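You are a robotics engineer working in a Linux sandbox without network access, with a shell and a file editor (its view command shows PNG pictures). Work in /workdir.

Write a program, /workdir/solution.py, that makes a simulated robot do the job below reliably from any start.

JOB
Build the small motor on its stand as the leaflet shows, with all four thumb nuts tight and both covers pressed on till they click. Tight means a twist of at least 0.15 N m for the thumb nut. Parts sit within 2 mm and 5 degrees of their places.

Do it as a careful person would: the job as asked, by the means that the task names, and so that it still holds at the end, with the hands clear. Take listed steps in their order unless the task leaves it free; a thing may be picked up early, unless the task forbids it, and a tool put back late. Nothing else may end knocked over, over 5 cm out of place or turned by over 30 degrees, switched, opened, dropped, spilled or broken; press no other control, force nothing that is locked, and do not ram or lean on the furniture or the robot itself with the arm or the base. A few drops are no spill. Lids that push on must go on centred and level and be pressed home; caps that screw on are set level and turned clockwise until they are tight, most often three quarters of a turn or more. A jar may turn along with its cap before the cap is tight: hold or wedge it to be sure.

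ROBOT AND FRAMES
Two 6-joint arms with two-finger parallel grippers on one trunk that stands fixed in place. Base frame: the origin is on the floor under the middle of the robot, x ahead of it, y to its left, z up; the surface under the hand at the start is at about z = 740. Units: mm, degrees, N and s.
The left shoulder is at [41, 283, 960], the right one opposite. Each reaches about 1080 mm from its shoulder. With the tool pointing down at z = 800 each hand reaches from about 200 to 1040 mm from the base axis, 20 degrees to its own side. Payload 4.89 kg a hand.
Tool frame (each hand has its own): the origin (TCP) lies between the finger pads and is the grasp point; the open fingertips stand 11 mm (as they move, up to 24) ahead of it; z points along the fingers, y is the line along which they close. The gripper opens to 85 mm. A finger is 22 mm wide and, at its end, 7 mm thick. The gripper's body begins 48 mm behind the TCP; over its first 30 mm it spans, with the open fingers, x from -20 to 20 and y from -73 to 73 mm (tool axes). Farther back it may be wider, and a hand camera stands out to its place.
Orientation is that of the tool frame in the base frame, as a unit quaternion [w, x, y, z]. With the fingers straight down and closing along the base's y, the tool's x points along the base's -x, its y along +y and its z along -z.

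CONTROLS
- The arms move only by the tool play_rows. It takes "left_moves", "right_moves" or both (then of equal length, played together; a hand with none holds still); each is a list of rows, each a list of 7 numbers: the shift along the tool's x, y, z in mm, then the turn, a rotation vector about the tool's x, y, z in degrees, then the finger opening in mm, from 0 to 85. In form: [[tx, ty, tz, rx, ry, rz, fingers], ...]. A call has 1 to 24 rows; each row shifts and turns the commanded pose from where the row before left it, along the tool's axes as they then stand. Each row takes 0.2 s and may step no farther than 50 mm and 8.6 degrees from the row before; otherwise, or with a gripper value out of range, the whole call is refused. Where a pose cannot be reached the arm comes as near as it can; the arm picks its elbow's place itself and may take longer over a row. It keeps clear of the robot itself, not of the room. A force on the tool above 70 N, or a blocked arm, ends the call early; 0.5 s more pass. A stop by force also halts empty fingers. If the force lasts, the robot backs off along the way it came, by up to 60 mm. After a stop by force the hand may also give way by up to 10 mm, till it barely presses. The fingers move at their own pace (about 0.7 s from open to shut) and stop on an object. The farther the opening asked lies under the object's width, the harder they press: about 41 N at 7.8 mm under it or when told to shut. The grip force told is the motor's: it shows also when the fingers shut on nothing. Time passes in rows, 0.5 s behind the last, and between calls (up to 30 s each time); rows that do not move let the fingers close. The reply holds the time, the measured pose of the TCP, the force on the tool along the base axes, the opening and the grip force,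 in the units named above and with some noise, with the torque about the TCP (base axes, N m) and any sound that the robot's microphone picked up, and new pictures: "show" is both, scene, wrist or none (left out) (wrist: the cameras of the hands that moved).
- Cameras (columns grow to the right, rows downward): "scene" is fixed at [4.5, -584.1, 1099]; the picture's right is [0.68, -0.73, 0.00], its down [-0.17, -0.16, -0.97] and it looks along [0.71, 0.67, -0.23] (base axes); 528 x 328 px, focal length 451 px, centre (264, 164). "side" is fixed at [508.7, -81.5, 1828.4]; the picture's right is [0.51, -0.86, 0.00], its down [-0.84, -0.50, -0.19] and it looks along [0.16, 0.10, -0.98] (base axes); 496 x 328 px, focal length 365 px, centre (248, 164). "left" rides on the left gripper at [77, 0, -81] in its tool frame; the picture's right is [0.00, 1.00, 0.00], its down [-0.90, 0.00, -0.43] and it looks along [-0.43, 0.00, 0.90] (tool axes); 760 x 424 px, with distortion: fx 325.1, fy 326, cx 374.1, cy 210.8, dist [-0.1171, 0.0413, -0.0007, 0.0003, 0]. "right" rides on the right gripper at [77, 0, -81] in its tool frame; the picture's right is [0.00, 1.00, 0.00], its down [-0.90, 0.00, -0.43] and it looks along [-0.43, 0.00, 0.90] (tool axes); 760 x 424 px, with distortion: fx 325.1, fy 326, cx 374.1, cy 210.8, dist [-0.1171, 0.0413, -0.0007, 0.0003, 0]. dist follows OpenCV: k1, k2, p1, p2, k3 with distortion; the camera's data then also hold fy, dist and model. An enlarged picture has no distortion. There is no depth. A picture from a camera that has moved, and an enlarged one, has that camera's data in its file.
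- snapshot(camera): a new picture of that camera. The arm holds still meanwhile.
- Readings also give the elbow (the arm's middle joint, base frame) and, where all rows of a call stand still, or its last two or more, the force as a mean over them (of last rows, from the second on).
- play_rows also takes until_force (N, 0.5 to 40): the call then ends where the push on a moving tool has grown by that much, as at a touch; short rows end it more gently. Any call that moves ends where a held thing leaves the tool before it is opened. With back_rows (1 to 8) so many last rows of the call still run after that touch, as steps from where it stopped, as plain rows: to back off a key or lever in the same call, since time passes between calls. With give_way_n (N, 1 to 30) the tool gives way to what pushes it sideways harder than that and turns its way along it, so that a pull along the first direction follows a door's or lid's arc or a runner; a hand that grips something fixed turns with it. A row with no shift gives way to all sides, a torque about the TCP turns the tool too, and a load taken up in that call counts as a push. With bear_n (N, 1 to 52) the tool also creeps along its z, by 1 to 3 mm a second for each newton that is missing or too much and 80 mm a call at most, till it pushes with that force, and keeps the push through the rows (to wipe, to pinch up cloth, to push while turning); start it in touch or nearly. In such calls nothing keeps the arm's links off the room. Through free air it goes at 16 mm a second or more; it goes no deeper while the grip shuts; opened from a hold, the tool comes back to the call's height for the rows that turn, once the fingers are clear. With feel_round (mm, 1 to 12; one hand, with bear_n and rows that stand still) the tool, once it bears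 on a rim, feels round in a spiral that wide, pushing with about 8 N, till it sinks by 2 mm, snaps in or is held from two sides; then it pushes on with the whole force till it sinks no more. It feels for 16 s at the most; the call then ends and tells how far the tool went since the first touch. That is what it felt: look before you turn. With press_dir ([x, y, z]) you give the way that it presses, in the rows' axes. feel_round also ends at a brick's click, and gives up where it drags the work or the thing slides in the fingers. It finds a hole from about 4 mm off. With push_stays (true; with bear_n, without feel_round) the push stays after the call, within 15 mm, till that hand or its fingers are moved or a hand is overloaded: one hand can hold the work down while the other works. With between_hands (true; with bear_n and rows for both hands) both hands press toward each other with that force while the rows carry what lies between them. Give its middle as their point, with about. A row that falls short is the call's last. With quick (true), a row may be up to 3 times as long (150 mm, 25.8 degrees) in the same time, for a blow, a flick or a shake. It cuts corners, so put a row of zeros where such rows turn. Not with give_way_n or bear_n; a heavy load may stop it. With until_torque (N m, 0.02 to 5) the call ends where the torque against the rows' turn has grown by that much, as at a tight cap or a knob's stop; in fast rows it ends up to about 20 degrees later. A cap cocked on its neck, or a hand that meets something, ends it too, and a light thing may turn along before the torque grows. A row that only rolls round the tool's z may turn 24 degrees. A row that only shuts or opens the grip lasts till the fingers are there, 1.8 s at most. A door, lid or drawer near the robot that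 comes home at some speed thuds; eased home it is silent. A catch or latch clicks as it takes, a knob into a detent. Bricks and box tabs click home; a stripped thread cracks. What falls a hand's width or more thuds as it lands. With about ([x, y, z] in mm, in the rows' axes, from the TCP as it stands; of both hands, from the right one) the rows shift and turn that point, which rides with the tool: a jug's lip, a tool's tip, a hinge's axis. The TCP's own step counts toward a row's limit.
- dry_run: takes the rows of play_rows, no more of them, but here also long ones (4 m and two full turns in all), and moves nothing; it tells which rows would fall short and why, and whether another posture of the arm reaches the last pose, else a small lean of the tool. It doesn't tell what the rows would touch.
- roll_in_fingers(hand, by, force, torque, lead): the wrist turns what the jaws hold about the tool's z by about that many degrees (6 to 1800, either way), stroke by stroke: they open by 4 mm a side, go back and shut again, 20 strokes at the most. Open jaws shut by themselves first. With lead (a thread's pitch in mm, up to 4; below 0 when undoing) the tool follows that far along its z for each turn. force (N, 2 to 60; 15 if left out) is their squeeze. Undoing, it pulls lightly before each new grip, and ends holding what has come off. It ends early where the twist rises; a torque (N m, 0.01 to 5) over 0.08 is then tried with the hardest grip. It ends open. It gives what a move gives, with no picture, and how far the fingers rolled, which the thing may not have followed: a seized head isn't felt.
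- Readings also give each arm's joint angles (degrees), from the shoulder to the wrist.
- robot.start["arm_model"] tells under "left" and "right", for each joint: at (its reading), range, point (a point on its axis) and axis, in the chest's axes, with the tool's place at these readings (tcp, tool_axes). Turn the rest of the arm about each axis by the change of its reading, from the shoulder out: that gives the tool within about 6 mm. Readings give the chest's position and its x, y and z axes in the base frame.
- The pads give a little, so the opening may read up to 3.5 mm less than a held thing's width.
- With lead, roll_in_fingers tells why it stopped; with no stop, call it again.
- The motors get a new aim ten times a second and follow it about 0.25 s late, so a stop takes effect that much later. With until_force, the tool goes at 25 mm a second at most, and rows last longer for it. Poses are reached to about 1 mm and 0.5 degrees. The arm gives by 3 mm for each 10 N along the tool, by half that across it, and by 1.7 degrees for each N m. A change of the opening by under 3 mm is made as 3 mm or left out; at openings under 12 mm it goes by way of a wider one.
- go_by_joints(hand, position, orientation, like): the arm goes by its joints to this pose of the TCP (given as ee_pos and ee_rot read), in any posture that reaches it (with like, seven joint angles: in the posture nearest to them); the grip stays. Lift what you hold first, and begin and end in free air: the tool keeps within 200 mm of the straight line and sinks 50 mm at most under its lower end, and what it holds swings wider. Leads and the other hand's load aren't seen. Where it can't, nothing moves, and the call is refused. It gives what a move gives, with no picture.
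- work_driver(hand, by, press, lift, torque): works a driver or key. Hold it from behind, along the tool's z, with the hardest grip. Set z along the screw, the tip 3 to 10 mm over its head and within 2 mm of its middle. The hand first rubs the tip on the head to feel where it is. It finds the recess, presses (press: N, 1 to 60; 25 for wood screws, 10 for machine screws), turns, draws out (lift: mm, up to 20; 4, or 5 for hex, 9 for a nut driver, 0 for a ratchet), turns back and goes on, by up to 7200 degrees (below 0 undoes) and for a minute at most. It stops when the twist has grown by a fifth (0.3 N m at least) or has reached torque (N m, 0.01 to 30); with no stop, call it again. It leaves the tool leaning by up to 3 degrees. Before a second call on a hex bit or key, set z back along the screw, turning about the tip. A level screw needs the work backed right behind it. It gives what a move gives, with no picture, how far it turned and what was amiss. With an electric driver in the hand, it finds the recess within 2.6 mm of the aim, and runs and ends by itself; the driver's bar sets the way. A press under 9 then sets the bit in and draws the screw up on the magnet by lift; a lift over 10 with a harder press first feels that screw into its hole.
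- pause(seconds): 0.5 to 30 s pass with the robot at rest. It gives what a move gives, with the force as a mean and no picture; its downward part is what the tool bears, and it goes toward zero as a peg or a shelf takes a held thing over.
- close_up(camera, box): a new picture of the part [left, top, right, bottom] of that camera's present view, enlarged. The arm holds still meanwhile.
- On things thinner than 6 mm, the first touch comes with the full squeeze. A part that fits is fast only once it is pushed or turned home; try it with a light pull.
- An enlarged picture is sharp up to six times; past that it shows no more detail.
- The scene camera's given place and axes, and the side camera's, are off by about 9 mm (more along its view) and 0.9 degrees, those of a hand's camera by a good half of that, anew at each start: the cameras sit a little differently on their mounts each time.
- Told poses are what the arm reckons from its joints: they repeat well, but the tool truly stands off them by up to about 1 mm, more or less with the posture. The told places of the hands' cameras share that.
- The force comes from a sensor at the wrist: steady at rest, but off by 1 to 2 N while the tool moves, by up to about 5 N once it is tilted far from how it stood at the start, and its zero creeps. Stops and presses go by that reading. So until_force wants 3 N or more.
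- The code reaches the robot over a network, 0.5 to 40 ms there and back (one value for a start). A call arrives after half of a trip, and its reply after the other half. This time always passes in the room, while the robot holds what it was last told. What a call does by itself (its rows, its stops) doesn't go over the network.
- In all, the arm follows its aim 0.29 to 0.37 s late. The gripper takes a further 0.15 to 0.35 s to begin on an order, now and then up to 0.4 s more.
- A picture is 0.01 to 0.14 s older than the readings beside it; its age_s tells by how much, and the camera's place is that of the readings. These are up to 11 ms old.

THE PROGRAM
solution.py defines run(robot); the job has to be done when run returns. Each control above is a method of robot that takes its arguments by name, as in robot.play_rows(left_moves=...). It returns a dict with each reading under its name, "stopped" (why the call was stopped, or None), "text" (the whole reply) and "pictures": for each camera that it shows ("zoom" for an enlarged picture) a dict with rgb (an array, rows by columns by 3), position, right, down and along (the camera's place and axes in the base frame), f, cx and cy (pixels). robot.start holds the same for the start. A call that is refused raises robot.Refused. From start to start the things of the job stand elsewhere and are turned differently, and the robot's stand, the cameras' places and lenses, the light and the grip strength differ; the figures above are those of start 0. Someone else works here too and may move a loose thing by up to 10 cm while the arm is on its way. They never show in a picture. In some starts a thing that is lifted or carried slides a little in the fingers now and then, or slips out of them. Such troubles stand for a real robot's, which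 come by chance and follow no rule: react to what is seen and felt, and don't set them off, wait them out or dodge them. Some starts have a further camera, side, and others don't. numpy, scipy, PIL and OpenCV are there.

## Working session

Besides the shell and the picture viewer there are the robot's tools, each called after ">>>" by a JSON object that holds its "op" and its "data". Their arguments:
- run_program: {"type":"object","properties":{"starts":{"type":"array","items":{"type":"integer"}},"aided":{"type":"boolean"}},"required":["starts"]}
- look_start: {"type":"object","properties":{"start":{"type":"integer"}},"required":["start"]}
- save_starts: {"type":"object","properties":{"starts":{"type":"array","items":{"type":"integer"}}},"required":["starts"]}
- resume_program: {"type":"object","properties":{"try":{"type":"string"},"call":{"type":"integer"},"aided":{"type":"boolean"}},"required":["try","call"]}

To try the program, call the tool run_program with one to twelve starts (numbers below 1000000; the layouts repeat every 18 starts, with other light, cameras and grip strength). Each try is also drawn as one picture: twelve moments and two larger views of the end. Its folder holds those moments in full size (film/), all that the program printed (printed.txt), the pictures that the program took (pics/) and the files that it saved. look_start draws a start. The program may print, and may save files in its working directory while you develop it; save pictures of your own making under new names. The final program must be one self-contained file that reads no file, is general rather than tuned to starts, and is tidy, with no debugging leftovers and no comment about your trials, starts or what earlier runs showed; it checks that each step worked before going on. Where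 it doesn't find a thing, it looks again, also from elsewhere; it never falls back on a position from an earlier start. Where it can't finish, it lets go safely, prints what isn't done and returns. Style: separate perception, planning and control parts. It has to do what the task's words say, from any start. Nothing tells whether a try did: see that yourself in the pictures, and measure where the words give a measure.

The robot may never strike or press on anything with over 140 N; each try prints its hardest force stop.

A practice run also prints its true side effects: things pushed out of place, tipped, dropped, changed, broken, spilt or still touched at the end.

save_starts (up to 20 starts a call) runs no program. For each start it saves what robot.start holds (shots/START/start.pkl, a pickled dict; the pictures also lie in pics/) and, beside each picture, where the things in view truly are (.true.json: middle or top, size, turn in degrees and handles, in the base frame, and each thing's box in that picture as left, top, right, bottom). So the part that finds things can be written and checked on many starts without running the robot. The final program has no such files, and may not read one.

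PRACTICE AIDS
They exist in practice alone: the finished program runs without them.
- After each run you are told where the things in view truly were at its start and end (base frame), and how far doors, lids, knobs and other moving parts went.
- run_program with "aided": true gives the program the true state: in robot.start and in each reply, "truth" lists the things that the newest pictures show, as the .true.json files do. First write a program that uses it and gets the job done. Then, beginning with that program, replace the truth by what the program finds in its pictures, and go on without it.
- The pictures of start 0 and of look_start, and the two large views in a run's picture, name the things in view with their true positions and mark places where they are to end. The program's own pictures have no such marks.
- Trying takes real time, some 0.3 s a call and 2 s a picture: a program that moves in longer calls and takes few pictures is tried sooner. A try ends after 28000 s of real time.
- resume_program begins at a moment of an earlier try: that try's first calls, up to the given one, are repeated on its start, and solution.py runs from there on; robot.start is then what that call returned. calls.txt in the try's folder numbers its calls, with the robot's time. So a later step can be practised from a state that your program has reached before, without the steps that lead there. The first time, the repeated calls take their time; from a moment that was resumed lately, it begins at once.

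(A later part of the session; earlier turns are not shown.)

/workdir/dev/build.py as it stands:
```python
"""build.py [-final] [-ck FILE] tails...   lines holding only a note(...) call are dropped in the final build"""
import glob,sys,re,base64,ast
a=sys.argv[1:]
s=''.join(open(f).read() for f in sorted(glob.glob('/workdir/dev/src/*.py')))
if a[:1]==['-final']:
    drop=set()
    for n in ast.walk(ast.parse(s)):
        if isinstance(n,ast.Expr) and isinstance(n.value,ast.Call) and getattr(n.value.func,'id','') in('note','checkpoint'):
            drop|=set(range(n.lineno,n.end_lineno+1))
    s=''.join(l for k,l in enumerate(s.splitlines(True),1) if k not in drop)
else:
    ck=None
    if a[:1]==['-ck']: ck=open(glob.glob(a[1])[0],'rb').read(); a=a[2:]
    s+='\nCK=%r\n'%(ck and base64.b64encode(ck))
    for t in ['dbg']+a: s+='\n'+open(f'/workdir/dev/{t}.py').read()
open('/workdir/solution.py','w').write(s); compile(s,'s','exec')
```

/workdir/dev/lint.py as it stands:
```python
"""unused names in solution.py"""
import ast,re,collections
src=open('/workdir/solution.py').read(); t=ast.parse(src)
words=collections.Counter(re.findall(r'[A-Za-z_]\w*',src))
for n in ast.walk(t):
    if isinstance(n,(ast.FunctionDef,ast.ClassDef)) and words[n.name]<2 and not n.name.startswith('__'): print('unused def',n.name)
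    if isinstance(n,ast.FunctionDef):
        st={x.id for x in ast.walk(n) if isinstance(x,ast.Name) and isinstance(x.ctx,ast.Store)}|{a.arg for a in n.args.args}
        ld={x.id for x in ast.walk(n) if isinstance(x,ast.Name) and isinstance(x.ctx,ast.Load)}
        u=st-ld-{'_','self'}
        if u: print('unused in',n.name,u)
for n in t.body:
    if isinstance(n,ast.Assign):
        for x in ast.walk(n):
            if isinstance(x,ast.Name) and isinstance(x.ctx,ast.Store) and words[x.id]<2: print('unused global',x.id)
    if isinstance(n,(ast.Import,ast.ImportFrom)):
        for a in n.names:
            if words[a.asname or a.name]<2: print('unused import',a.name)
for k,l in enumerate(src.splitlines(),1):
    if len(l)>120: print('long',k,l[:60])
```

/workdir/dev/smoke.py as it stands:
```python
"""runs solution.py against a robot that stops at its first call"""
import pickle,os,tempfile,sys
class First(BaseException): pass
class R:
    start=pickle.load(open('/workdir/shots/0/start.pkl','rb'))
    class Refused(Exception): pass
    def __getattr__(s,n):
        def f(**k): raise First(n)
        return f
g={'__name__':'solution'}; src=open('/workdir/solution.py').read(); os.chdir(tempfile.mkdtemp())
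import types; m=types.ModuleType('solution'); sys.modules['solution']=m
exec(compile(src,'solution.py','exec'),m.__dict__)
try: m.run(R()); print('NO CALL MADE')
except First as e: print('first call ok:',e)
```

```bash
cd /workdir; for d in runs/033_*; do echo "== $d"; awk '/CHECKPOINT move terminal box lid/{p=1} p' $d/log.txt | grep -E "touch|felt|stage 4.5|seated|TROUBLE|DOUBT|shield|press .* 1 *$" | cut -c1-170; grep TROUBLE $d/log.txt | cut -c1-150; grep -c "heard:.*snap" $d/replies.txt; done
```

```text
== runs/033_start10
[103]    touch 3.00 [-0.28 -0.37  7.84] [0.4 0.2 1.5]
[104]    felt round [-0.08  0.13  1.04] [ 0.4 -0.3  0.1]
[104]    stage 4.50 [-0.08  0.13  1.04] [ 0.4 -0.3  0.1]
[108]  seated [ 0.61 -0.31  1.66] 0.18 0.94 257
[116]    press [-5.2  1.8 30.7] [0.   0.38 0.05] [676.39  49.14 810.65] 1
[119]  shield Fit(values=array([-0.26, -0.16,  0.17,  0.08,  0.04,  0.1 ]), support=0.8894806924101198, count=751, pose=<<run_path>.Pose object at 0x7f6e63b63950>)
[121]  seated [0.2  0.22 0.12] 0.01 0.91 352
1
== runs/033_start12
[107]    stage 4.50 [0.35 0.61 4.33] [-0.2  0.   0.8]
[111]  seated [0.18 0.46 0.07] 0.04 0.84 259
[119]    press [-1.   0.5 28.4] [-0.08  0.4   0.07] [825.37 200.87 811.77] 1
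[122]  shield Fit(values=array([-0.1 , -0.34,  0.57, -0.06, -0.06, -0.01]), support=0.897742363877822, count=753, pose=<<run_path>.Pose object at 0x7fd4a461da30>)
[124]  seated [0.15 0.21 0.08] 0.02 0.90 346
1
== runs/033_start14
[108]    touch 3.00 [-0.05  0.79  8.15] [0.5 0.6 0.9]
[109]    felt round [0.35 0.19 1.15] [0.6 0.4 1.5]
[109]    stage 4.50 [0.35 0.19 1.15] [0.6 0.4 1.5]
[113]  seated [ 0.08 -0.03  1.04] -0.41 0.94 264
[120]    press [-0.6  1.4 21.9] [0.06 0.42 0.05] [726.15 150.68 811.16] 1
[123]  shield Fit(values=array([-0.7 ,  0.23, -0.05,  0.04,  0.03, -0.02]), support=0.8976063829787234, count=752, pose=<<run_path>.Pose object at 0x7f740bcce570>)
[125]  seated [ 0.19  0.1  -0.05] 0.10 0.91 352
1
== runs/033_start16
[109]    touch 3.00 [-0.6  -0.14  7.73] [-0.8  0.2  0.6]
[110]    felt round [-0.6  -0.94  1.03] [-0.9  0.3  1.3]
[110]    stage 4.50 [-0.6  -0.94  1.03] [-0.9  0.3  1.3]
[114]  seated [ 0.17 -0.69  1.71] 0.30 0.92 252
[121]    press [-1.6  1.4 20.5] [-0.04  0.18 -0.1 ] [826.28  48.87 811.29] 1
[124]  shield Fit(values=array([-1.3 ,  0.47, -0.64,  0.16,  0.25, -0.06]), support=0.9278074866310161, count=748, pose=<<run_path>.Pose object at 0x7f0d68d68950>)
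[126]  seated [ 0.05  0.4  -0.22] -0.09 0.90 346
1
== runs/033_start2
[122]    touch 3.00 [-0.22  0.23  7.7 ] [-0.6 -0.8  1. ]
[123]    felt round [-0.12 -1.17  1.  ] [-0.2 -0.9  2.2]
[123]    stage 4.50 [-0.12 -1.17  1.  ] [-0.2 -0.9  2.2]
[127]  seated [ 0.05 -0.56  1.61] -0.46 0.89 276
[134]    press [-1.3  1.9 21.8] [ 0.02  0.3  -0.02] [726.52 149.08 811.29] 1
[137]  shield Fit(values=array([-0.9 ,  0.07,  0.04,  0.09,  0.05, -0.02]), support=0.9063324538258575, count=758, pose=<<run_path>.Pose object at 0x7f6934aa4bf0>)
[139]  seated [ 0.12  0.21 -0.08] -0.35 0.95 351
[69] TROUBLE capacitor it slipped out of the fingers at [841.71 350.1  938.35] 
1
== runs/033_start35
[112]    touch 3.00 [0.02 0.6  7.33] [-0.3  0.3  1.3]
[113]    felt round [-0.38  0.1   0.53] [0.1 0.3 0.7]
[113]    stage 4.50 [-0.38  0.1   0.53] [0.1 0.3 0.7]
[117]  seated [ 0.11 -0.19  0.98] -0.13 0.78 272
[125]    press [-1.   1.  28.7] [-0.01  0.7   0.  ] [826.49 201.28 811.97] 1
[128]  shield Fit(values=array([-0.51,  0.77, -0.13,  0.15, -0.01, -0.06]), support=0.8966887417218543, count=755, pose=<<run_path>.Pose object at 0x7fc7194ba390>)
[130]  seated [ 0.19  0.17 -0.37] 0.05 0.84 348
1
== runs/033_start38
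[100]    touch 3.00 [-0.12 -0.04  7.81] [ 0.  -1.1  1.4]
[101]    felt round [-0.02 -1.04  1.31] [-0.1 -0.4  0.7]
[101]    stage 4.50 [-0.02 -1.04  1.31] [-0.1 -0.4  0.7]
[105]  seated [ 0.18 -0.48  1.08] -0.10 0.78 270
[113]    press [-3.5  1.5 31.8] [ 0.03  0.5  -0.01] [724.81 149.41 812.2 ] 1
[116]  shield Fit(values=array([-0.28,  0.33, -0.04,  0.11, -0.12,  0.12]), support=0.9033112582781457, count=755, pose=<<run_path>.Pose object at 0x7faceb436ed0>)
[118]  seated [ 0.14  0.18 -0.21] 0.03 0.90 348
1
== runs/033_start4
[101]    touch 3.00 [-0.19 -0.25  6.27] [ 0.2 -0.6 -0.1]
[105]  seated [-0.05 -0.05 -1.64] 0.02 0.81 262
[113]    press [-1.5  0.2 27.3] [0.18 0.47 0.02] [824.72   0.99 812.14] 1
[116]  shield Fit(values=array([-0.48,  0.04, -0.26,  0.06,  0.06, -0.07]), support=0.8997326203208557, count=748, pose=<<run_path>.Pose object at 0x7fddf5f2e570>)
[118]  seated [-0.04  0.2  -0.45] 0.00 0.98 339
1
== runs/033_start43
[108]    stage 4.50 [-0.25 -0.07  4.19] [ 0.   0.  -0.1]
[112]  seated [-0.   -0.31  1.22] 0.01 0.81 263
[120]    press [-3.7  1.5 30.3] [ 0.    0.49 -0.05] [727.97 148.95 810.01] 1
[123]  shield Fit(values=array([-0.24,  0.11, -0.04,  0.02, -0.05,  0.06]), support=0.9055851063829787, count=752, pose=<<run_path>.Pose object at 0x7fbe6b949f10>)
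[125]  seated [ 0.15  0.14 -0.48] 0.12 0.94 352
1
== runs/033_start54
[129]    stage 4.50 [0.59 0.3  4.56] [-0.3 -1.2  0.4]
[133]  seated [0.06 0.26 0.44] 0.23 0.75 253
[140]    press [-0.2  2.1 19.6] [-0.09  0.33  0.05] [727.91  99.32 811.24] 1
[143]  shield Fit(values=array([-0.66, -0.14, -0.1 ,  0.17, -0.04,  0.2 ]), support=0.8940397350993378, count=755, pose=<<run_path>.Pose object at 0x7f568c115c10>)
[145]  seated [ 0.07  0.13 -0.43] 0.25 0.96 348
[36] TROUBLE terminal block it isn't where it was at [701.59 268.38 794.04] 
1
== runs/033_start63
[140]    touch 3.00 [ 0.53 -0.08  7.08] [-0.2 -0.3 -0.2]
[141]    felt round [ 1.23 -1.18  1.18] [-0.1  1.4  0.8]
[141]    stage 4.50 [ 1.23 -1.18  1.18] [-0.1  1.4  0.8]
[145]  seated [ 0.46 -0.46  1.63] -0.52 0.99 276
[152]    press [ 0.2  1.3 22.1] [ 0.15  0.36 -0.03] [776.22  99.65 811.93] 1
[155]  shield Fit(values=array([ 0.57, -0.14, -0.29,  0.24, -0.1 ,  0.1 ]), support=0.8874172185430463, count=755, pose=<<run_path>.Pose object at 0x7fdd2b8d2c90>)
[157]  seated [ 0.22 -0.09 -0.44] -0.08 0.95 357
[36] TROUBLE terminal block it isn't where it was at [754.27 268.51 794.3 ] 
1
== runs/033_start8
[166]    stage 4.50 [-0.22 -0.45  5.09] [-2.6  0.7  4.3]
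[170]  seated [-0.04 -0.19  1.31] 0.41 0.93 277
[179]    press [-1.1  0.7 27.6] [0.   0.57 0.01] [826.02 100.71 811.65] 1
[182]  shield Fit(values=array([-0.87,  0.79, -0.32,  0.1 ,  0.02,  0.  ]), support=0.8970976253298153, count=758, pose=<<run_path>.Pose object at 0x7fbde969af90>)
[184]  seated [ 0.27  0.15 -0.3 ] 0.03 0.94 359
[64] TROUBLE capacitor it slipped out of the fingers at [810.45 243.56 938.08] 
1
```

```bash
cd /workdir; rm -f runs/033_*/p*.jpg runs/033_*/p*.cam; rm -rf runs/033_*/pics runs/032_*/pics; python dev/build.py -final && python dev/smoke.py && python dev/lint.py; cp solution.py dev/old/final_034.py; cp -r dev/src dev/old/src_034; diff solution.py dev/old/final_031.py | grep -c '^[<>]'; grep -n "note(\|checkpoint(\|open(" solution.py; du -sh .
```

```text
first call ok: play_rows
unused in sides {'eye'}
28
635M	.
```

>>> {"op": "run_program", "data": {"starts": [66,67,68,69,70,71,72,73,74,75,76,77], "aided": false}}

```text
start 66: the program ran to its end; ended at 1416 s after 892 calls; force stops 0; side effects: none; picture: runs/034_start66/film.png
truly, at the start (base frame, mm): ball bearing middle [769.0, 322.0, 745.0], turned 76.0 degrees; finned stator middle [1014.0, 491.0, 772.0], turned -93.0 degrees; motor rotor middle [857.0, 339.0, 806.0], turned 130.0 degrees; ball bearing middle [1006.0, 395.0, 745.0], turned 77.0 degrees; rear end shield middle [709.0, -177.0, 751.0], turned 105.0 degrees; spacer sleeve middle [653.0, 133.0, 746.0], turned 27.0 degrees; spacer sleeve middle [958.0, 254.0, 746.0], turned -75.0 degrees; spacer sleeve middle [670.0, 99.0, 746.0], turned 121.0 degrees; spacer sleeve middle [839.0, 109.0, 746.0], turned -88.0 degrees; encoder wheel middle [939.0, 71.0, 747.0], turned -120.0 degrees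; run capacitor middle [811.0, 593.0, 753.0], turned 0.0 degrees; terminal block middle [681.0, 324.0, 752.0], turned 35.0 degrees; thumb nut middle [996.0, 144.0, 745.0], turned 171.0 degrees; thumb nut middle [835.0, -67.0, 745.0], turned 67.0 degrees; thumb nut middle [831.0, 51.0, 745.0], turned -100.0 degrees; thumb nut middle [780.0, 82.0, 745.0], turned 152.0 degrees
truly, at the end (base frame, mm): ball bearing middle [850.0, 200.0, 789.0], turned 18.0 degrees; finned stator middle [851.0, 200.0, 816.0], turned -92.0 degrees; motor rotor middle [850.0, 200.0, 820.0], turned 130.0 degrees; ball bearing middle [850.0, 200.0, 854.0], turned 77.0 degrees; rear end shield middle [851.0, 200.0, 856.0], turned 90.0 degrees; spacer sleeve middle [885.0, 235.0, 862.0], turned 88.0 degrees; spacer sleeve middle [885.0, 166.0, 862.0], turned -45.0 degrees; spacer sleeve middle [816.0, 235.0, 862.0], turned 178.0 degrees; encoder wheel middle [850.0, 200.0, 876.0], turned -120.0 degrees; run capacitor middle [778.0, 211.0, 794.0], turned -90.0 degrees; terminal block middle [778.0, 186.0, 793.0], turned 90.0 degrees; thumb nut middle [815.0, 235.0, 873.0], turned 134.0 degrees; thumb nut middle [885.0, 165.0, 873.0], turned 69.0 degrees; thumb nut middle [885.0, 235.0, 873.0], turned -112.0 degrees; thumb nut middle [815.0, 165.0, 873.0], turned -131.0 degrees; encoder cover middle [851.0, 200.0, 874.0], turned -6.0 degrees
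The motor is built.

start 67: the program ran to its end; ended at 1495 s after 867 calls; force stops 0; side effects: none; picture: runs/034_start67/film.png
truly, at the start (base frame, mm): ball bearing middle [629.0, 282.0, 745.0], turned -156.0 degrees; finned stator middle [662.0, 456.0, 772.0], turned 118.0 degrees; motor rotor middle [734.0, 252.0, 806.0], turned -63.0 degrees; ball bearing middle [898.0, 149.0, 745.0], turned 76.0 degrees; rear end shield middle [814.0, -79.0, 751.0], turned 176.0 degrees; spacer sleeve middle [591.0, -207.0, 746.0], turned 129.0 degrees; spacer sleeve middle [777.0, -157.0, 746.0], turned 75.0 degrees; spacer sleeve middle [557.0, -5.0, 746.0], turned -83.0 degrees; spacer sleeve middle [893.0, -93.0, 746.0], turned 105.0 degrees; encoder wheel middle [543.0, -202.0, 747.0], turned 178.0 degrees; run capacitor middle [575.0, -48.0, 753.0], turned -56.0 degrees; terminal block middle [631.0, 336.0, 752.0], turned 5.0 degrees; thumb nut middle [922.0, 26.0, 745.0], turned -128.0 degrees; thumb nut middle [725.0, -166.0, 745.0], turned -133.0 degrees; thumb nut middle [599.0, 230.0, 745.0], turned 132.0 degrees; thumb nut middle [914.0, -198.0, 745.0], turned 39.0 degrees
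truly, at the end (base frame, mm): ball bearing middle [750.0, 100.0, 789.0], turned -172.0 degrees; finned stator middle [750.0, 100.0, 816.0], turned 118.0 degrees; motor rotor middle [750.0, 100.0, 820.0], turned -63.0 degrees; ball bearing middle [750.0, 100.0, 854.0], turned 90.0 degrees; rear end shield middle [750.0, 100.0, 856.0], turned 180.0 degrees; spacer sleeve middle [715.0, 65.0, 862.0], turned 75.0 degrees; spacer sleeve middle [785.0, 135.0, 862.0], turned -141.0 degrees; spacer sleeve middle [785.0, 65.0, 862.0], turned 104.0 degrees; encoder wheel middle [750.0, 100.0, 876.0], turned 179.0 degrees; run capacitor middle [678.0, 112.0, 794.0], turned 91.0 degrees; terminal block middle [678.0, 86.0, 793.0], turned 90.0 degrees; thumb nut middle [715.0, 135.0, 873.0], turned -147.0 degrees; thumb nut middle [715.0, 65.0, 873.0], turned -135.0 degrees; thumb nut middle [785.0, 135.0, 873.0], turned 115.0 degrees; thumb nut middle [785.0, 65.0, 873.0], turned 3.0 degrees; encoder cover middle [750.0, 100.0, 874.0], turned -4.0 degrees
The motor is built.

start 68: the program ran to its end; ended at 1279 s after 780 calls; force stops 0; side effects: none; picture: runs/034_start68/film.png
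truly, at the start (base frame, mm): ball bearing middle [541.0, 432.0, 745.0], turned 6.0 degrees; finned stator middle [876.0, 237.0, 772.0], turned 97.0 degrees; motor rotor middle [710.0, 245.0, 806.0], turned -162.0 degrees; ball bearing middle [557.0, 255.0, 745.0], turned 177.0 degrees; rear end shield middle [833.0, -73.0, 751.0], turned 38.0 degrees; spacer sleeve middle [714.0, -295.0, 746.0], turned -126.0 degrees; spacer sleeve middle [677.0, -228.0, 746.0], turned 158.0 degrees; spacer sleeve middle [535.0, -38.0, 746.0], turned 18.0 degrees; spacer sleeve middle [726.0, 50.0, 746.0], turned -79.0 degrees; encoder wheel middle [864.0, 143.0, 747.0], turned 161.0 degrees; run capacitor middle [626.0, 504.0, 753.0], turned -81.0 degrees; terminal block middle [742.0, 396.0, 752.0], turned -135.0 degrees; thumb nut middle [622.0, 285.0, 745.0], turned 31.0 degrees; thumb nut middle [649.0, -172.0, 745.0], turned 123.0 degrees; thumb nut middle [655.0, -47.0, 745.0], turned -41.0 degrees; thumb nut middle [700.0, -54.0, 745.0], turned -152.0 degrees
truly, at the end (base frame, mm): ball bearing middle [749.0, 150.0, 789.0], turned 3.0 degrees; finned stator middle [750.0, 150.0, 816.0], turned 97.0 degrees; motor rotor middle [749.0, 150.0, 820.0], turned -163.0 degrees; ball bearing middle [749.0, 150.0, 854.0], turned 177.0 degrees; rear end shield middle [750.0, 150.0, 856.0], turned 90.0 degrees; spacer sleeve middle [785.0, 116.0, 862.0], turned 159.0 degrees; spacer sleeve middle [785.0, 185.0, 862.0], turned 17.0 degrees; spacer sleeve middle [715.0, 186.0, 862.0], turned 145.0 degrees; encoder wheel middle [749.0, 150.0, 876.0], turned 101.0 degrees; run capacitor middle [678.0, 162.0, 794.0], turned -91.0 degrees; terminal block middle [678.0, 136.0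, 793.0], turned -91.0 degrees; thumb nut middle [785.0, 185.0, 873.0], turned 20.0 degrees; thumb nut middle [785.0, 115.0, 873.0], turned 86.0 degrees; thumb nut middle [715.0, 185.0, 873.0], turned -44.0 degrees; thumb nut middle [715.0, 115.0, 873.0], turned -154.0 degrees; encoder cover middle [750.0, 150.0, 874.0], turned 34.0 degrees
The motor is built.

start 69: the program ran to its end; ended at 1552 s after 844 calls; force stops 0; side effects: none; picture: runs/034_start69/film.png
truly, at the start (base frame, mm): ball bearing middle [973.0, 55.0, 745.0], turned 12.0 degrees; finned stator middle [841.0, 407.0, 772.0], turned -179.0 degrees; motor rotor middle [773.0, 114.0, 806.0], turned 167.0 degrees; ball bearing middle [703.0, 114.0, 745.0], turned -19.0 degrees; rear end shield middle [730.0, -230.0, 751.0], turned 158.0 degrees; spacer sleeve middle [649.0, 97.0, 746.0], turned -29.0 degrees; spacer sleeve middle [895.0, -302.0, 746.0], turned -169.0 degrees; spacer sleeve middle [697.0, -38.0, 746.0], turned 123.0 degrees; spacer sleeve middle [951.0, -234.0, 746.0], turned 131.0 degrees; encoder wheel middle [731.0, -326.0, 747.0], turned -146.0 degrees; run capacitor middle [732.0, 178.0, 753.0], turned 128.0 degrees; terminal block middle [801.0, 289.0, 752.0], turned -60.0 degrees; thumb nut middle [890.0, -172.0, 745.0], turned 66.0 degrees; thumb nut middle [815.0, -484.0, 745.0], turned 70.0 degrees; thumb nut middle [994.0, -187.0, 745.0], turned -156.0 degrees; thumb nut middle [903.0, -380.0, 745.0], turned 2.0 degrees
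truly, at the end (base frame, mm): ball bearing middle [850.0, 0.0, 854.0], turned 13.0 degrees; finned stator middle [850.0, 0.0, 816.0], turned -179.0 degrees; motor rotor middle [849.0, 0.0, 820.0], turned 152.0 degrees; ball bearing middle [849.0, 0.0, 789.0], turned -21.0 degrees; rear end shield middle [850.0, 0.0, 856.0], turned 180.0 degrees; spacer sleeve middle [885.0, 34.0, 862.0], turned -30.0 degrees; spacer sleeve middle [815.0, -35.0, 862.0], turned -171.0 degrees; spacer sleeve middle [885.0, -35.0, 862.0], turned 133.0 degrees; encoder wheel middle [849.0, 0.0, 876.0], turned -147.0 degrees; run capacitor middle [778.0, 11.0, 794.0], turned 90.0 degrees; terminal block middle [778.0, -15.0, 793.0], turned -90.0 degrees; thumb nut middle [885.0, -35.0, 873.0], turned 47.0 degrees; thumb nut middle [885.0, 35.0, 873.0], turned 45.0 degrees; thumb nut middle [815.0, 35.0, 873.0], turned -174.0 degrees; thumb nut middle [815.0, -35.0, 873.0], turned -1.0 degrees; encoder cover middle [850.0, 0.0, 874.0], turned 58.0 degrees
The motor is built.

start 70: the program ran to its end; ended at 1467 s after 815 calls; force stops 0; side effects: none; picture: runs/034_start70/film.png
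truly, at the start (base frame, mm): ball bearing middle [1029.0, 237.0, 745.0], turned 148.0 degrees; finned stator middle [627.0, 81.0, 772.0], turned 53.0 degrees; motor rotor middle [850.0, 311.0, 806.0], turned -47.0 degrees; ball bearing middle [714.0, 215.0, 745.0], turned -115.0 degrees; rear end shield middle [822.0, -235.0, 751.0], turned -81.0 degrees; spacer sleeve middle [854.0, -92.0, 746.0], turned -4.0 degrees; spacer sleeve middle [976.0, -14.0, 746.0], turned 152.0 degrees; spacer sleeve middle [898.0, 135.0, 746.0], turned 166.0 degrees; encoder wheel middle [676.0, -344.0, 747.0], turned -149.0 degrees; run capacitor middle [682.0, 333.0, 753.0], turned -4.0 degrees; terminal block middle [778.0, 203.0, 752.0], turned 52.0 degrees; thumb nut middle [774.0, -153.0, 745.0], turned -119.0 degrees; thumb nut middle [956.0, -219.0, 745.0], turned -92.0 degrees; thumb nut middle [729.0, -335.0, 745.0], turned 84.0 degrees; thumb nut middle [739.0, -215.0, 745.0], turned 23.0 degrees; encoder cover middle [1020.0, -328.0, 758.0], turned 115.0 degrees
truly, at the end (base frame, mm): ball bearing middle [850.0, 50.0, 854.0], turned 134.0 degrees; finned stator middle [850.0, 50.0, 816.0], turned 53.0 degrees; motor rotor middle [850.0, 50.0, 820.0], turned -47.0 degrees; ball bearing middle [850.0, 50.0, 789.0], turned -114.0 degrees; rear end shield middle [850.0, 50.0, 856.0], turned -90.0 degrees; spacer sleeve middle [885.0, 84.0, 862.0], turned -4.0 degrees; spacer sleeve middle [815.0, 85.0, 862.0], turned 91.0 degrees; spacer sleeve middle [885.0, 15.0, 862.0], turned -121.0 degrees; spacer sleeve middle [815.0, 15.0, 862.0], turned -5.0 degrees; encoder wheel middle [850.0, 50.0, 876.0], turned -150.0 degrees; run capacitor middle [778.0, 62.0, 794.0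], turned 89.0 degrees; terminal block middle [778.0, 36.0, 793.0], turned 89.0 degrees; thumb nut middle [885.0, 85.0, 873.0], turned -140.0 degrees; thumb nut middle [815.0, 85.0, 873.0], turned -114.0 degrees; thumb nut middle [815.0, 15.0, 873.0], turned 81.0 degrees; thumb nut middle [885.0, 15.0, 873.0], turned 15.0 degrees
The motor is built.

start 71: the program ran to its end; ended at 1367 s after 823 calls; force stops 1, the hardest at 70 N; side effects: none; picture: runs/034_start71/film.png
truly, at the start (base frame, mm): ball bearing middle [703.0, 551.0, 745.0], turned 120.0 degrees; finned stator middle [921.0, 559.0, 772.0], turned -65.0 degrees; motor rotor middle [977.0, 233.0, 806.0], turned 67.0 degrees; ball bearing middle [758.0, 569.0, 745.0], turned 178.0 degrees; rear end shield middle [872.0, 38.0, 751.0], turned -178.0 degrees; spacer sleeve middle [648.0, 273.0, 746.0], turned -169.0 degrees; spacer sleeve middle [755.0, -161.0, 746.0], turned 2.0 degrees; spacer sleeve middle [746.0, -63.0, 746.0], turned 75.0 degrees; spacer sleeve middle [872.0, -73.0, 746.0], turned 154.0 degrees; encoder wheel middle [648.0, -159.0, 747.0], turned 136.0 degrees; run capacitor middle [668.0, 391.0, 753.0], turned 65.0 degrees; terminal block middle [775.0, 329.0, 752.0], turned 142.0 degrees; thumb nut middle [718.0, 85.0, 745.0], turned 170.0 degrees; thumb nut middle [675.0, 4.0, 745.0], turned 157.0 degrees; thumb nut middle [958.0, 103.0, 745.0], turned -86.0 degrees; thumb nut middle [868.0, -116.0, 745.0], turned 180.0 degrees
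truly, at the end (base frame, mm): ball bearing middle [850.0, 200.0, 789.0], turned 119.0 degrees; finned stator middle [850.0, 200.0, 816.0], turned -67.0 degrees; motor rotor middle [850.0, 200.0, 820.0], turned 67.0 degrees; ball bearing middle [850.0, 200.0, 854.0], turned 178.0 degrees; rear end shield middle [850.0, 200.0, 856.0], turned 180.0 degrees; spacer sleeve middle [885.0, 234.0, 862.0], turned -170.0 degrees; spacer sleeve middle [885.0, 165.0, 862.0], turned 0.0 degrees; spacer sleeve middle [815.0, 235.0, 862.0], turned 169.0 degrees; encoder wheel middle [850.0, 200.0, 876.0], turned 136.0 degrees; run capacitor middle [778.0, 211.0, 794.0], turned 90.0 degrees; terminal block middle [778.0, 186.0, 793.0], turned 90.0 degrees; thumb nut middle [885.0, 234.0, 873.0], turned 119.0 degrees; thumb nut middle [815.0, 165.0, 873.0], turned 115.0 degrees; thumb nut middle [885.0, 164.0, 873.0], turned -110.0 degrees; thumb nut middle [815.0, 235.0, 873.0], turned -171.0 degrees; encoder cover middle [850.0, 200.0, 874.0], turned -166.0 degrees
The motor is built.

start 72: the program ran to its end; ended at 1417 s after 806 calls; force stops 0; side effects: none; picture: runs/034_start72/film.png
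truly, at the start (base frame, mm): ball bearing middle [567.0, -41.0, 745.0], turned 26.0 degrees; finned stator middle [737.0, 394.0, 772.0], turned -17.0 degrees; motor rotor middle [570.0, 223.0, 806.0], turned -127.0 degrees; ball bearing middle [582.0, 116.0, 745.0], turned -163.0 degrees; rear end shield middle [839.0, -100.0, 751.0], turned -90.0 degrees; spacer sleeve middle [808.0, -314.0, 746.0], turned 121.0 degrees; spacer sleeve middle [862.0, 113.0, 746.0], turned -128.0 degrees; spacer sleeve middle [885.0, 56.0, 746.0], turned 59.0 degrees; spacer sleeve middle [533.0, 57.0, 746.0], turned 161.0 degrees; encoder wheel middle [682.0, -260.0, 747.0], turned -139.0 degrees; run capacitor middle [727.0, 309.0, 753.0], turned -89.0 degrees; terminal block middle [700.0, 269.0, 752.0], turned -19.0 degrees; thumb nut middle [644.0, -133.0, 745.0], turned 153.0 degrees; thumb nut middle [644.0, -86.0, 745.0], turned 78.0 degrees; thumb nut middle [630.0, -176.0, 745.0], turned -109.0 degrees; thumb nut middle [731.0, -155.0, 745.0], turned -176.0 degrees
truly, at the end (base frame, mm): ball bearing middle [750.0, 100.0, 789.0], turned 23.0 degrees; finned stator middle [751.0, 100.0, 816.0], turned -18.0 degrees; ball bearing middle [750.0, 100.0, 854.0], turned -162.0 degrees; rear end shield middle [750.0, 100.0, 856.0], turned -90.0 degrees; spacer sleeve middle [715.0, 65.0, 862.0], turned 121.0 degrees; spacer sleeve middle [785.0, 65.0, 862.0], turned -84.0 degrees; spacer sleeve middle [716.0, 136.0, 862.0], turned -1.0 degrees; spacer sleeve middle [785.0, 135.0, 862.0], turned 161.0 degrees; encoder wheel middle [751.0, 100.0, 876.0], turned -139.0 degrees; run capacitor middle [678.0, 112.0, 794.0], turned -91.0 degrees; terminal block middle [678.0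, 86.0, 793.0], turned -90.0 degrees; thumb nut middle [715.0, 135.0, 873.0], turned 114.0 degrees; thumb nut middle [785.0, 65.0, 873.0], turned -38.0 degrees; thumb nut middle [715.0, 65.0, 873.0], turned -170.0 degrees; thumb nut middle [785.0, 135.0, 873.0], turned 169.0 degrees; encoder cover middle [750.0, 100.0, 874.0], turned 62.0 degrees
The motor is built.

start 73: the program ran to its end; ended at 1329 s after 786 calls; force stops 0; side effects: none; picture: runs/034_start73/film.png
truly, at the start (base frame, mm): ball bearing middle [731.0, -44.0, 745.0], turned -51.0 degrees; finned stator middle [901.0, 455.0, 772.0], turned -106.0 degrees; motor rotor middle [772.0, 476.0, 806.0], turned -133.0 degrees; ball bearing middle [725.0, 296.0, 745.0], turned 51.0 degrees; rear end shield middle [809.0, -189.0, 751.0], turned -88.0 degrees; spacer sleeve middle [886.0, -39.0, 746.0], turned 146.0 degrees; spacer sleeve middle [557.0, -211.0, 746.0], turned 170.0 degrees; spacer sleeve middle [630.0, -205.0, 746.0], turned 152.0 degrees; spacer sleeve middle [606.0, -103.0, 746.0], turned 160.0 degrees; encoder wheel middle [636.0, -260.0, 747.0], turned 109.0 degrees; run capacitor middle [612.0, 3.0, 753.0], turned 74.0 degrees; terminal block middle [586.0, 113.0, 752.0], turned -165.0 degrees; thumb nut middle [891.0, 225.0, 745.0], turned 84.0 degrees; thumb nut middle [788.0, -85.0, 745.0], turned -164.0 degrees; thumb nut middle [730.0, 220.0, 745.0], turned -50.0 degrees; thumb nut middle [668.0, -57.0, 745.0], turned -84.0 degrees
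truly, at the end (base frame, mm): ball bearing middle [751.0, 100.0, 854.0], turned -51.0 degrees; finned stator middle [750.0, 101.0, 816.0], turned -107.0 degrees; motor rotor middle [751.0, 101.0, 820.0], turned -133.0 degrees; ball bearing middle [751.0, 101.0, 789.0], turned 49.0 degrees; rear end shield middle [751.0, 100.0, 856.0], turned -90.0 degrees; spacer sleeve middle [716.0, 136.0, 862.0], turned 114.0 degrees; spacer sleeve middle [786.0, 66.0, 862.0], turned -148.0 degrees; spacer sleeve middle [785.0, 135.0, 862.0], turned 159.0 degrees; encoder wheel middle [751.0, 101.0, 876.0], turned 109.0 degrees; run capacitor middle [679.0, 112.0, 794.0], turned 90.0 degrees; terminal block middle [679.0, 86.0, 793.0], turned -90.0 degrees; thumb nut middle [785.0, 65.0, 873.0], turned 50.0 degrees; thumb nut middle [715.0, 65.0, 873.0], turned -162.0 degrees; thumb nut middle [715.0, 135.0, 873.0], turned -24.0 degrees; thumb nut middle [785.0, 135.0, 873.0], turned -94.0 degrees; encoder cover middle [751.0, 100.0, 874.0], turned 136.0 degrees
The motor is built.

start 74: the program ran to its end; ended at 1339 s after 792 calls; force stops 0; side effects: none; picture: runs/034_start74/film.png
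truly, at the start (base frame, mm): ball bearing middle [819.0, 266.0, 745.0], turned -38.0 degrees; finned stator middle [838.0, 522.0, 772.0], turned -169.0 degrees; motor rotor middle [603.0, 514.0, 806.0], turned 69.0 degrees; ball bearing middle [546.0, 109.0, 745.0], turned 123.0 degrees; rear end shield middle [616.0, -149.0, 751.0], turned -117.0 degrees; spacer sleeve middle [646.0, 266.0, 746.0], turned 138.0 degrees; spacer sleeve middle [624.0, -353.0, 746.0], turned 73.0 degrees; spacer sleeve middle [728.0, -276.0, 746.0], turned -150.0 degrees; spacer sleeve middle [924.0, -53.0, 746.0], turned 132.0 degrees; encoder wheel middle [572.0, 36.0, 747.0], turned 94.0 degrees; run capacitor middle [878.0, 391.0, 753.0], turned 130.0 degrees; terminal block middle [686.0, 314.0, 752.0], turned 20.0 degrees; thumb nut middle [866.0, 125.0, 745.0], turned -172.0 degrees; thumb nut middle [752.0, -39.0, 745.0], turned -84.0 degrees; thumb nut middle [793.0, 33.0, 745.0], turned 53.0 degrees; thumb nut middle [662.0, 33.0, 745.0], turned -105.0 degrees
truly, at the end (base frame, mm): ball bearing middle [750.0, 150.0, 854.0], turned 37.0 degrees; finned stator middle [750.0, 150.0, 816.0], turned -169.0 degrees; motor rotor middle [750.0, 150.0, 820.0], turned 69.0 degrees; ball bearing middle [750.0, 150.0, 789.0], turned 123.0 degrees; rear end shield middle [750.0, 150.0, 856.0], turned -90.0 degrees; spacer sleeve middle [785.0, 185.0, 862.0], turned -147.0 degrees; spacer sleeve middle [785.0, 116.0, 862.0], turned -150.0 degrees; spacer sleeve middle [715.0, 186.0, 862.0], turned 88.0 degrees; encoder wheel middle [750.0, 150.0, 876.0], turned 92.0 degrees; run capacitor middle [678.0, 162.0, 794.0], turned -90.0 degrees; terminal block middle [678.0, 136.0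, 793.0], turned 90.0 degrees; thumb nut middle [785.0, 115.0, 873.0], turned 110.0 degrees; thumb nut middle [785.0, 185.0, 873.0], turned -91.0 degrees; thumb nut middle [715.0, 185.0, 873.0], turned -41.0 degrees; thumb nut middle [715.0, 115.0, 873.0], turned 178.0 degrees; encoder cover middle [750.0, 150.0, 874.0], turned -88.0 degrees
The motor is built.

start 75: the program ran to its end; ended at 1516 s after 847 calls; force stops 0; side effects: none; picture: runs/034_start75/film.png
truly, at the start (base frame, mm): ball bearing middle [851.0, 176.0, 745.0], turned -174.0 degrees; finned stator middle [713.0, 445.0, 772.0], turned -70.0 degrees; motor rotor middle [630.0, 157.0, 806.0], turned -119.0 degrees; ball bearing middle [567.0, 67.0, 745.0], turned 165.0 degrees; rear end shield middle [810.0, -204.0, 751.0], turned -23.0 degrees; spacer sleeve middle [732.0, -117.0, 746.0], turned 101.0 degrees; spacer sleeve middle [598.0, -40.0, 746.0], turned -38.0 degrees; spacer sleeve middle [681.0, 157.0, 746.0], turned -95.0 degrees; spacer sleeve middle [577.0, -221.0, 746.0], turned 154.0 degrees; encoder wheel middle [777.0, -79.0, 747.0], turned 147.0 degrees; run capacitor middle [582.0, -96.0, 753.0], turned -137.0 degrees; terminal block middle [595.0, 383.0, 752.0], turned 130.0 degrees; thumb nut middle [716.0, 199.0, 745.0], turned -74.0 degrees; thumb nut middle [736.0, -380.0, 745.0], turned 125.0 degrees; thumb nut middle [692.0, -117.0, 745.0], turned -50.0 degrees; thumb nut middle [735.0, -296.0, 745.0], turned -61.0 degrees
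truly, at the end (base frame, mm): ball bearing middle [750.0, 50.0, 854.0], turned -99.0 degrees; finned stator middle [750.0, 50.0, 816.0], turned -71.0 degrees; motor rotor middle [750.0, 50.0, 820.0], turned -119.0 degrees; ball bearing middle [750.0, 50.0, 789.0], turned 163.0 degrees; rear end shield middle [750.0, 50.0, 856.0], turned 0.0 degrees; spacer sleeve middle [715.0, 15.0, 862.0], turned 80.0 degrees; spacer sleeve middle [785.0, 85.0, 862.0], turned -52.0 degrees; spacer sleeve middle [785.0, 15.0, 862.0], turned -162.0 degrees; encoder wheel middle [750.0, 50.0, 876.0], turned 147.0 degrees; run capacitor middle [678.0, 62.0, 794.0], turned 90.0 degrees; thumb nut middle [785.0, 85.0, 873.0], turned -96.0 degrees; thumb nut middle [715.0, 15.0, 873.0], turned 131.0 degrees; thumb nut middle [715.0, 85.0, 873.0], turned -86.0 degrees; thumb nut middle [785.0, 15.0, 873.0], turned -93.0 degrees; encoder cover middle [750.0, 50.0, 874.0], turned -90.0 degrees; terminal box lid middle [678.0, 51.0, 798.0], turned -91.0 degrees
The motor is built.

start 76: the program ran to its end; ended at 1567 s after 863 calls; force stops 0; side effects: none; picture: runs/034_start76/film.png
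truly, at the start (base frame, mm): ball bearing middle [968.0, 35.0, 745.0], turned 96.0 degrees; finned stator middle [885.0, 382.0, 772.0], turned 32.0 degrees; motor rotor middle [764.0, 395.0, 806.0], turned 180.0 degrees; ball bearing middle [967.0, 251.0, 745.0], turned 27.0 degrees; rear end shield middle [912.0, -148.0, 751.0], turned 22.0 degrees; spacer sleeve middle [737.0, -385.0, 746.0], turned -54.0 degrees; spacer sleeve middle [630.0, -294.0, 746.0], turned -35.0 degrees; spacer sleeve middle [816.0, -375.0, 746.0], turned -122.0 degrees; spacer sleeve middle [665.0, -151.0, 746.0], turned -9.0 degrees; encoder wheel middle [917.0, -345.0, 747.0], turned -151.0 degrees; run capacitor middle [785.0, 194.0, 753.0], turned 138.0 degrees; terminal block middle [652.0, 115.0, 752.0], turned -108.0 degrees; thumb nut middle [683.0, 21.0, 745.0], turned 2.0 degrees; thumb nut middle [809.0, -230.0, 745.0], turned -13.0 degrees; thumb nut middle [885.0, -238.0, 745.0], turned -9.0 degrees; thumb nut middle [711.0, -108.0, 745.0], turned 72.0 degrees
truly, at the end (base frame, mm): ball bearing middle [850.0, 0.0, 854.0], turned 153.0 degrees; finned stator middle [850.0, 0.0, 816.0], turned 17.0 degrees; motor rotor middle [850.0, 0.0, 820.0], turned 164.0 degrees; ball bearing middle [850.0, 0.0, 789.0], turned -1.0 degrees; rear end shield middle [850.0, 0.0, 856.0], turned 0.0 degrees; spacer sleeve middle [885.0, -35.0, 862.0], turned -52.0 degrees; spacer sleeve middle [815.0, 35.0, 862.0], turned -124.0 degrees; spacer sleeve middle [885.0, 34.0, 862.0], turned -9.0 degrees; encoder wheel middle [850.0, 0.0, 876.0], turned -151.0 degrees; run capacitor middle [778.0, 12.0, 794.0], turned -91.0 degrees; terminal block middle [778.0, -14.0, 793.0], turned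 -90.0 degrees; thumb nut middle [885.0, 35.0, 873.0], turned -33.0 degrees; thumb nut middle [815.0, -35.0, 873.0], turned -15.0 degrees; thumb nut middle [885.0, -35.0, 873.0], turned -30.0 degrees; thumb nut middle [815.0, 35.0, 873.0], turned 8.0 degrees; encoder cover middle [850.0, 0.0, 874.0], turned -132.0 degrees
The motor is built.

start 77: the program ran to its end; ended at 1565 s after 880 calls; force stops 0; side effects: none; picture: runs/034_start77/film.png
truly, at the start (base frame, mm): ball bearing middle [779.0, 327.0, 745.0], turned 71.0 degrees; finned stator middle [853.0, 475.0, 772.0], turned -99.0 degrees; motor rotor middle [687.0, 282.0, 806.0], turned 162.0 degrees; ball bearing middle [626.0, 221.0, 745.0], turned -20.0 degrees; rear end shield middle [883.0, -153.0, 751.0], turned 84.0 degrees; spacer sleeve middle [936.0, 32.0, 746.0], turned -161.0 degrees; spacer sleeve middle [833.0, 188.0, 746.0], turned -52.0 degrees; spacer sleeve middle [833.0, -16.0, 746.0], turned 13.0 degrees; spacer sleeve middle [691.0, -197.0, 746.0], turned -78.0 degrees; encoder wheel middle [620.0, -293.0, 747.0], turned 15.0 degrees; run capacitor middle [744.0, 269.0, 753.0], turned -108.0 degrees; terminal block middle [629.0, 52.0, 752.0], turned -160.0 degrees; thumb nut middle [647.0, -85.0, 745.0], turned -25.0 degrees; thumb nut middle [720.0, -274.0, 745.0], turned 158.0 degrees; thumb nut middle [720.0, -112.0, 745.0], turned 44.0 degrees; thumb nut middle [703.0, -44.0, 745.0], turned 108.0 degrees
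truly, at the end (base frame, mm): ball bearing middle [800.0, 100.0, 854.0], turned 68.0 degrees; finned stator middle [800.0, 100.0, 816.0], turned -99.0 degrees; motor rotor middle [800.0, 100.0, 820.0], turned 162.0 degrees; ball bearing middle [800.0, 100.0, 789.0], turned -23.0 degrees; rear end shield middle [800.0, 100.0, 856.0], turned 89.0 degrees; spacer sleeve middle [835.0, 65.0, 862.0], turned 153.0 degrees; spacer sleeve middle [766.0, 135.0, 862.0], turned 39.0 degrees; spacer sleeve middle [765.0, 65.0, 862.0], turned -33.0 degrees; spacer sleeve middle [835.0, 135.0, 862.0], turned -80.0 degrees; encoder wheel middle [800.0, 100.0, 876.0], turned 14.0 degrees; run capacitor middle [728.0, 112.0, 794.0], turned -91.0 degrees; terminal block middle [728.0, 86.0, 793.0], turned -90.0 degrees; thumb nut middle [835.0, 65.0, 873.0], turned -37.0 degrees; thumb nut middle [765.0, 135.0, 873.0], turned 138.0 degrees; thumb nut middle [765.0, 65.0, 873.0], turned 52.0 degrees; thumb nut middle [835.0, 135.0, 873.0], turned 88.0 degrees
The motor is built.
```

```bash
cd /workdir; du -sh .; cat dev/ends.py; cat dev/seq.py; python dev/ends.py 034; ls runs/034_start71 runs/034_start71/film; head -5 runs/034_start71/calls.txt; ls runs/034_start71/pics | head
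```

```text
1.7G	.
import sys,glob,cv2,numpy as np,re
tiles=[]
for d in sorted(glob.glob(f'runs/{sys.argv[1]}_*')):
    fs=sorted(glob.glob(d+'/pics/*_zoom.png'),key=lambda f:int(re.findall(r'(\d+)_zoom',f)[0]))
    im=cv2.imread(fs[-2]); im=cv2.resize(im,(480,268),interpolation=cv2.INTER_AREA)
    cv2.putText(im,d[5:],(4,16),0,0.55,(0,255,255),2); tiles.append(im)
while len(tiles)%3: tiles.append(tiles[0]*0)
cv2.imwrite('v/m.png',np.vstack([np.hstack(tiles[i:i+3]) for i in range(0,len(tiles),3)]))
tiles=[]
for d in sorted(glob.glob(f'runs/{sys.argv[1]}_*')):
    im=cv2.imread(sorted(glob.glob(d+'/film/*.png'))[-1]); h,w=im.shape[:2]
    im=cv2.resize(im[int(.25*h):int(.8*h),int(.3*w):int(.8*w)],(400,280),interpolation=cv2.INTER_CUBIC)
    cv2.putText(im,d[5:],(4,16),0,0.55,(0,255,255),2); tiles.append(im)
while len(tiles)%4: tiles.append(tiles[0]*0)
cv2.imwrite('v/e.png',np.vstack([np.hstack(tiles[i:i+4]) for i in range(0,len(tiles),4)]))
"""seq.py RUN first last [cols width]: the program's pictures by their running number"""
import sys,glob,cv2,numpy as np,re
d='runs/'+sys.argv[1]; a,b=int(sys.argv[2]),int(sys.argv[3]); c=int(sys.argv[4]) if len(sys.argv)>4 else 8; w=int(sys.argv[5]) if len(sys.argv)>5 else 220
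fs=sorted(glob.glob(d+'/pics/*.png'),key=lambda f:int(re.findall(r'/(\d+)_[a-z]+.png',f)[0]))
calls=[l.split() for l in open(d+'/calls.txt') if 'close_up' in l or 'snapshot' in l]
fs=fs[len(fs)-len(calls):]
tiles=[]
for f,cl in list(zip(fs,calls)):
    if a<=float(cl[1])<=b:
        im=cv2.resize(cv2.imread(f),(w,w*424//760),interpolation=cv2.INTER_AREA)
        cv2.putText(im,f'{cl[0]} {float(cl[1]):.0f}s',(2,12),0,0.42,(0,255,255),1); tiles.append(im)
print(len(fs),len(calls),len(tiles))
while len(tiles)%c: tiles.append(tiles[0]*0)
cv2.imwrite('v/m.png',np.vstack([np.hstack(tiles[i:i+c]) for i in range(0,len(tiles),c)]))
runs/034_start71:
calls.txt
film
film.png
pics
printed.txt
solution.py

runs/034_start71/film:
00_0s.png
01_43s.png
02_101s.png
03_168s.png
04_233s.png
05_327s.png
06_465s.png
07_639s.png
08_834s.png
09_1030s.png
10_1202s.png
11_1367s.png
1 3.9 s play_rows
2 5.6 s play_rows
3 5.7 s close_up
4 7.4 s play_rows
5 7.5 s close_up
000_left.json
000_left.png
000_right.json
000_right.png
000_scene.json
000_scene.png
000_side.json
000_side.png
004_zoom.json
004_zoom.png
```

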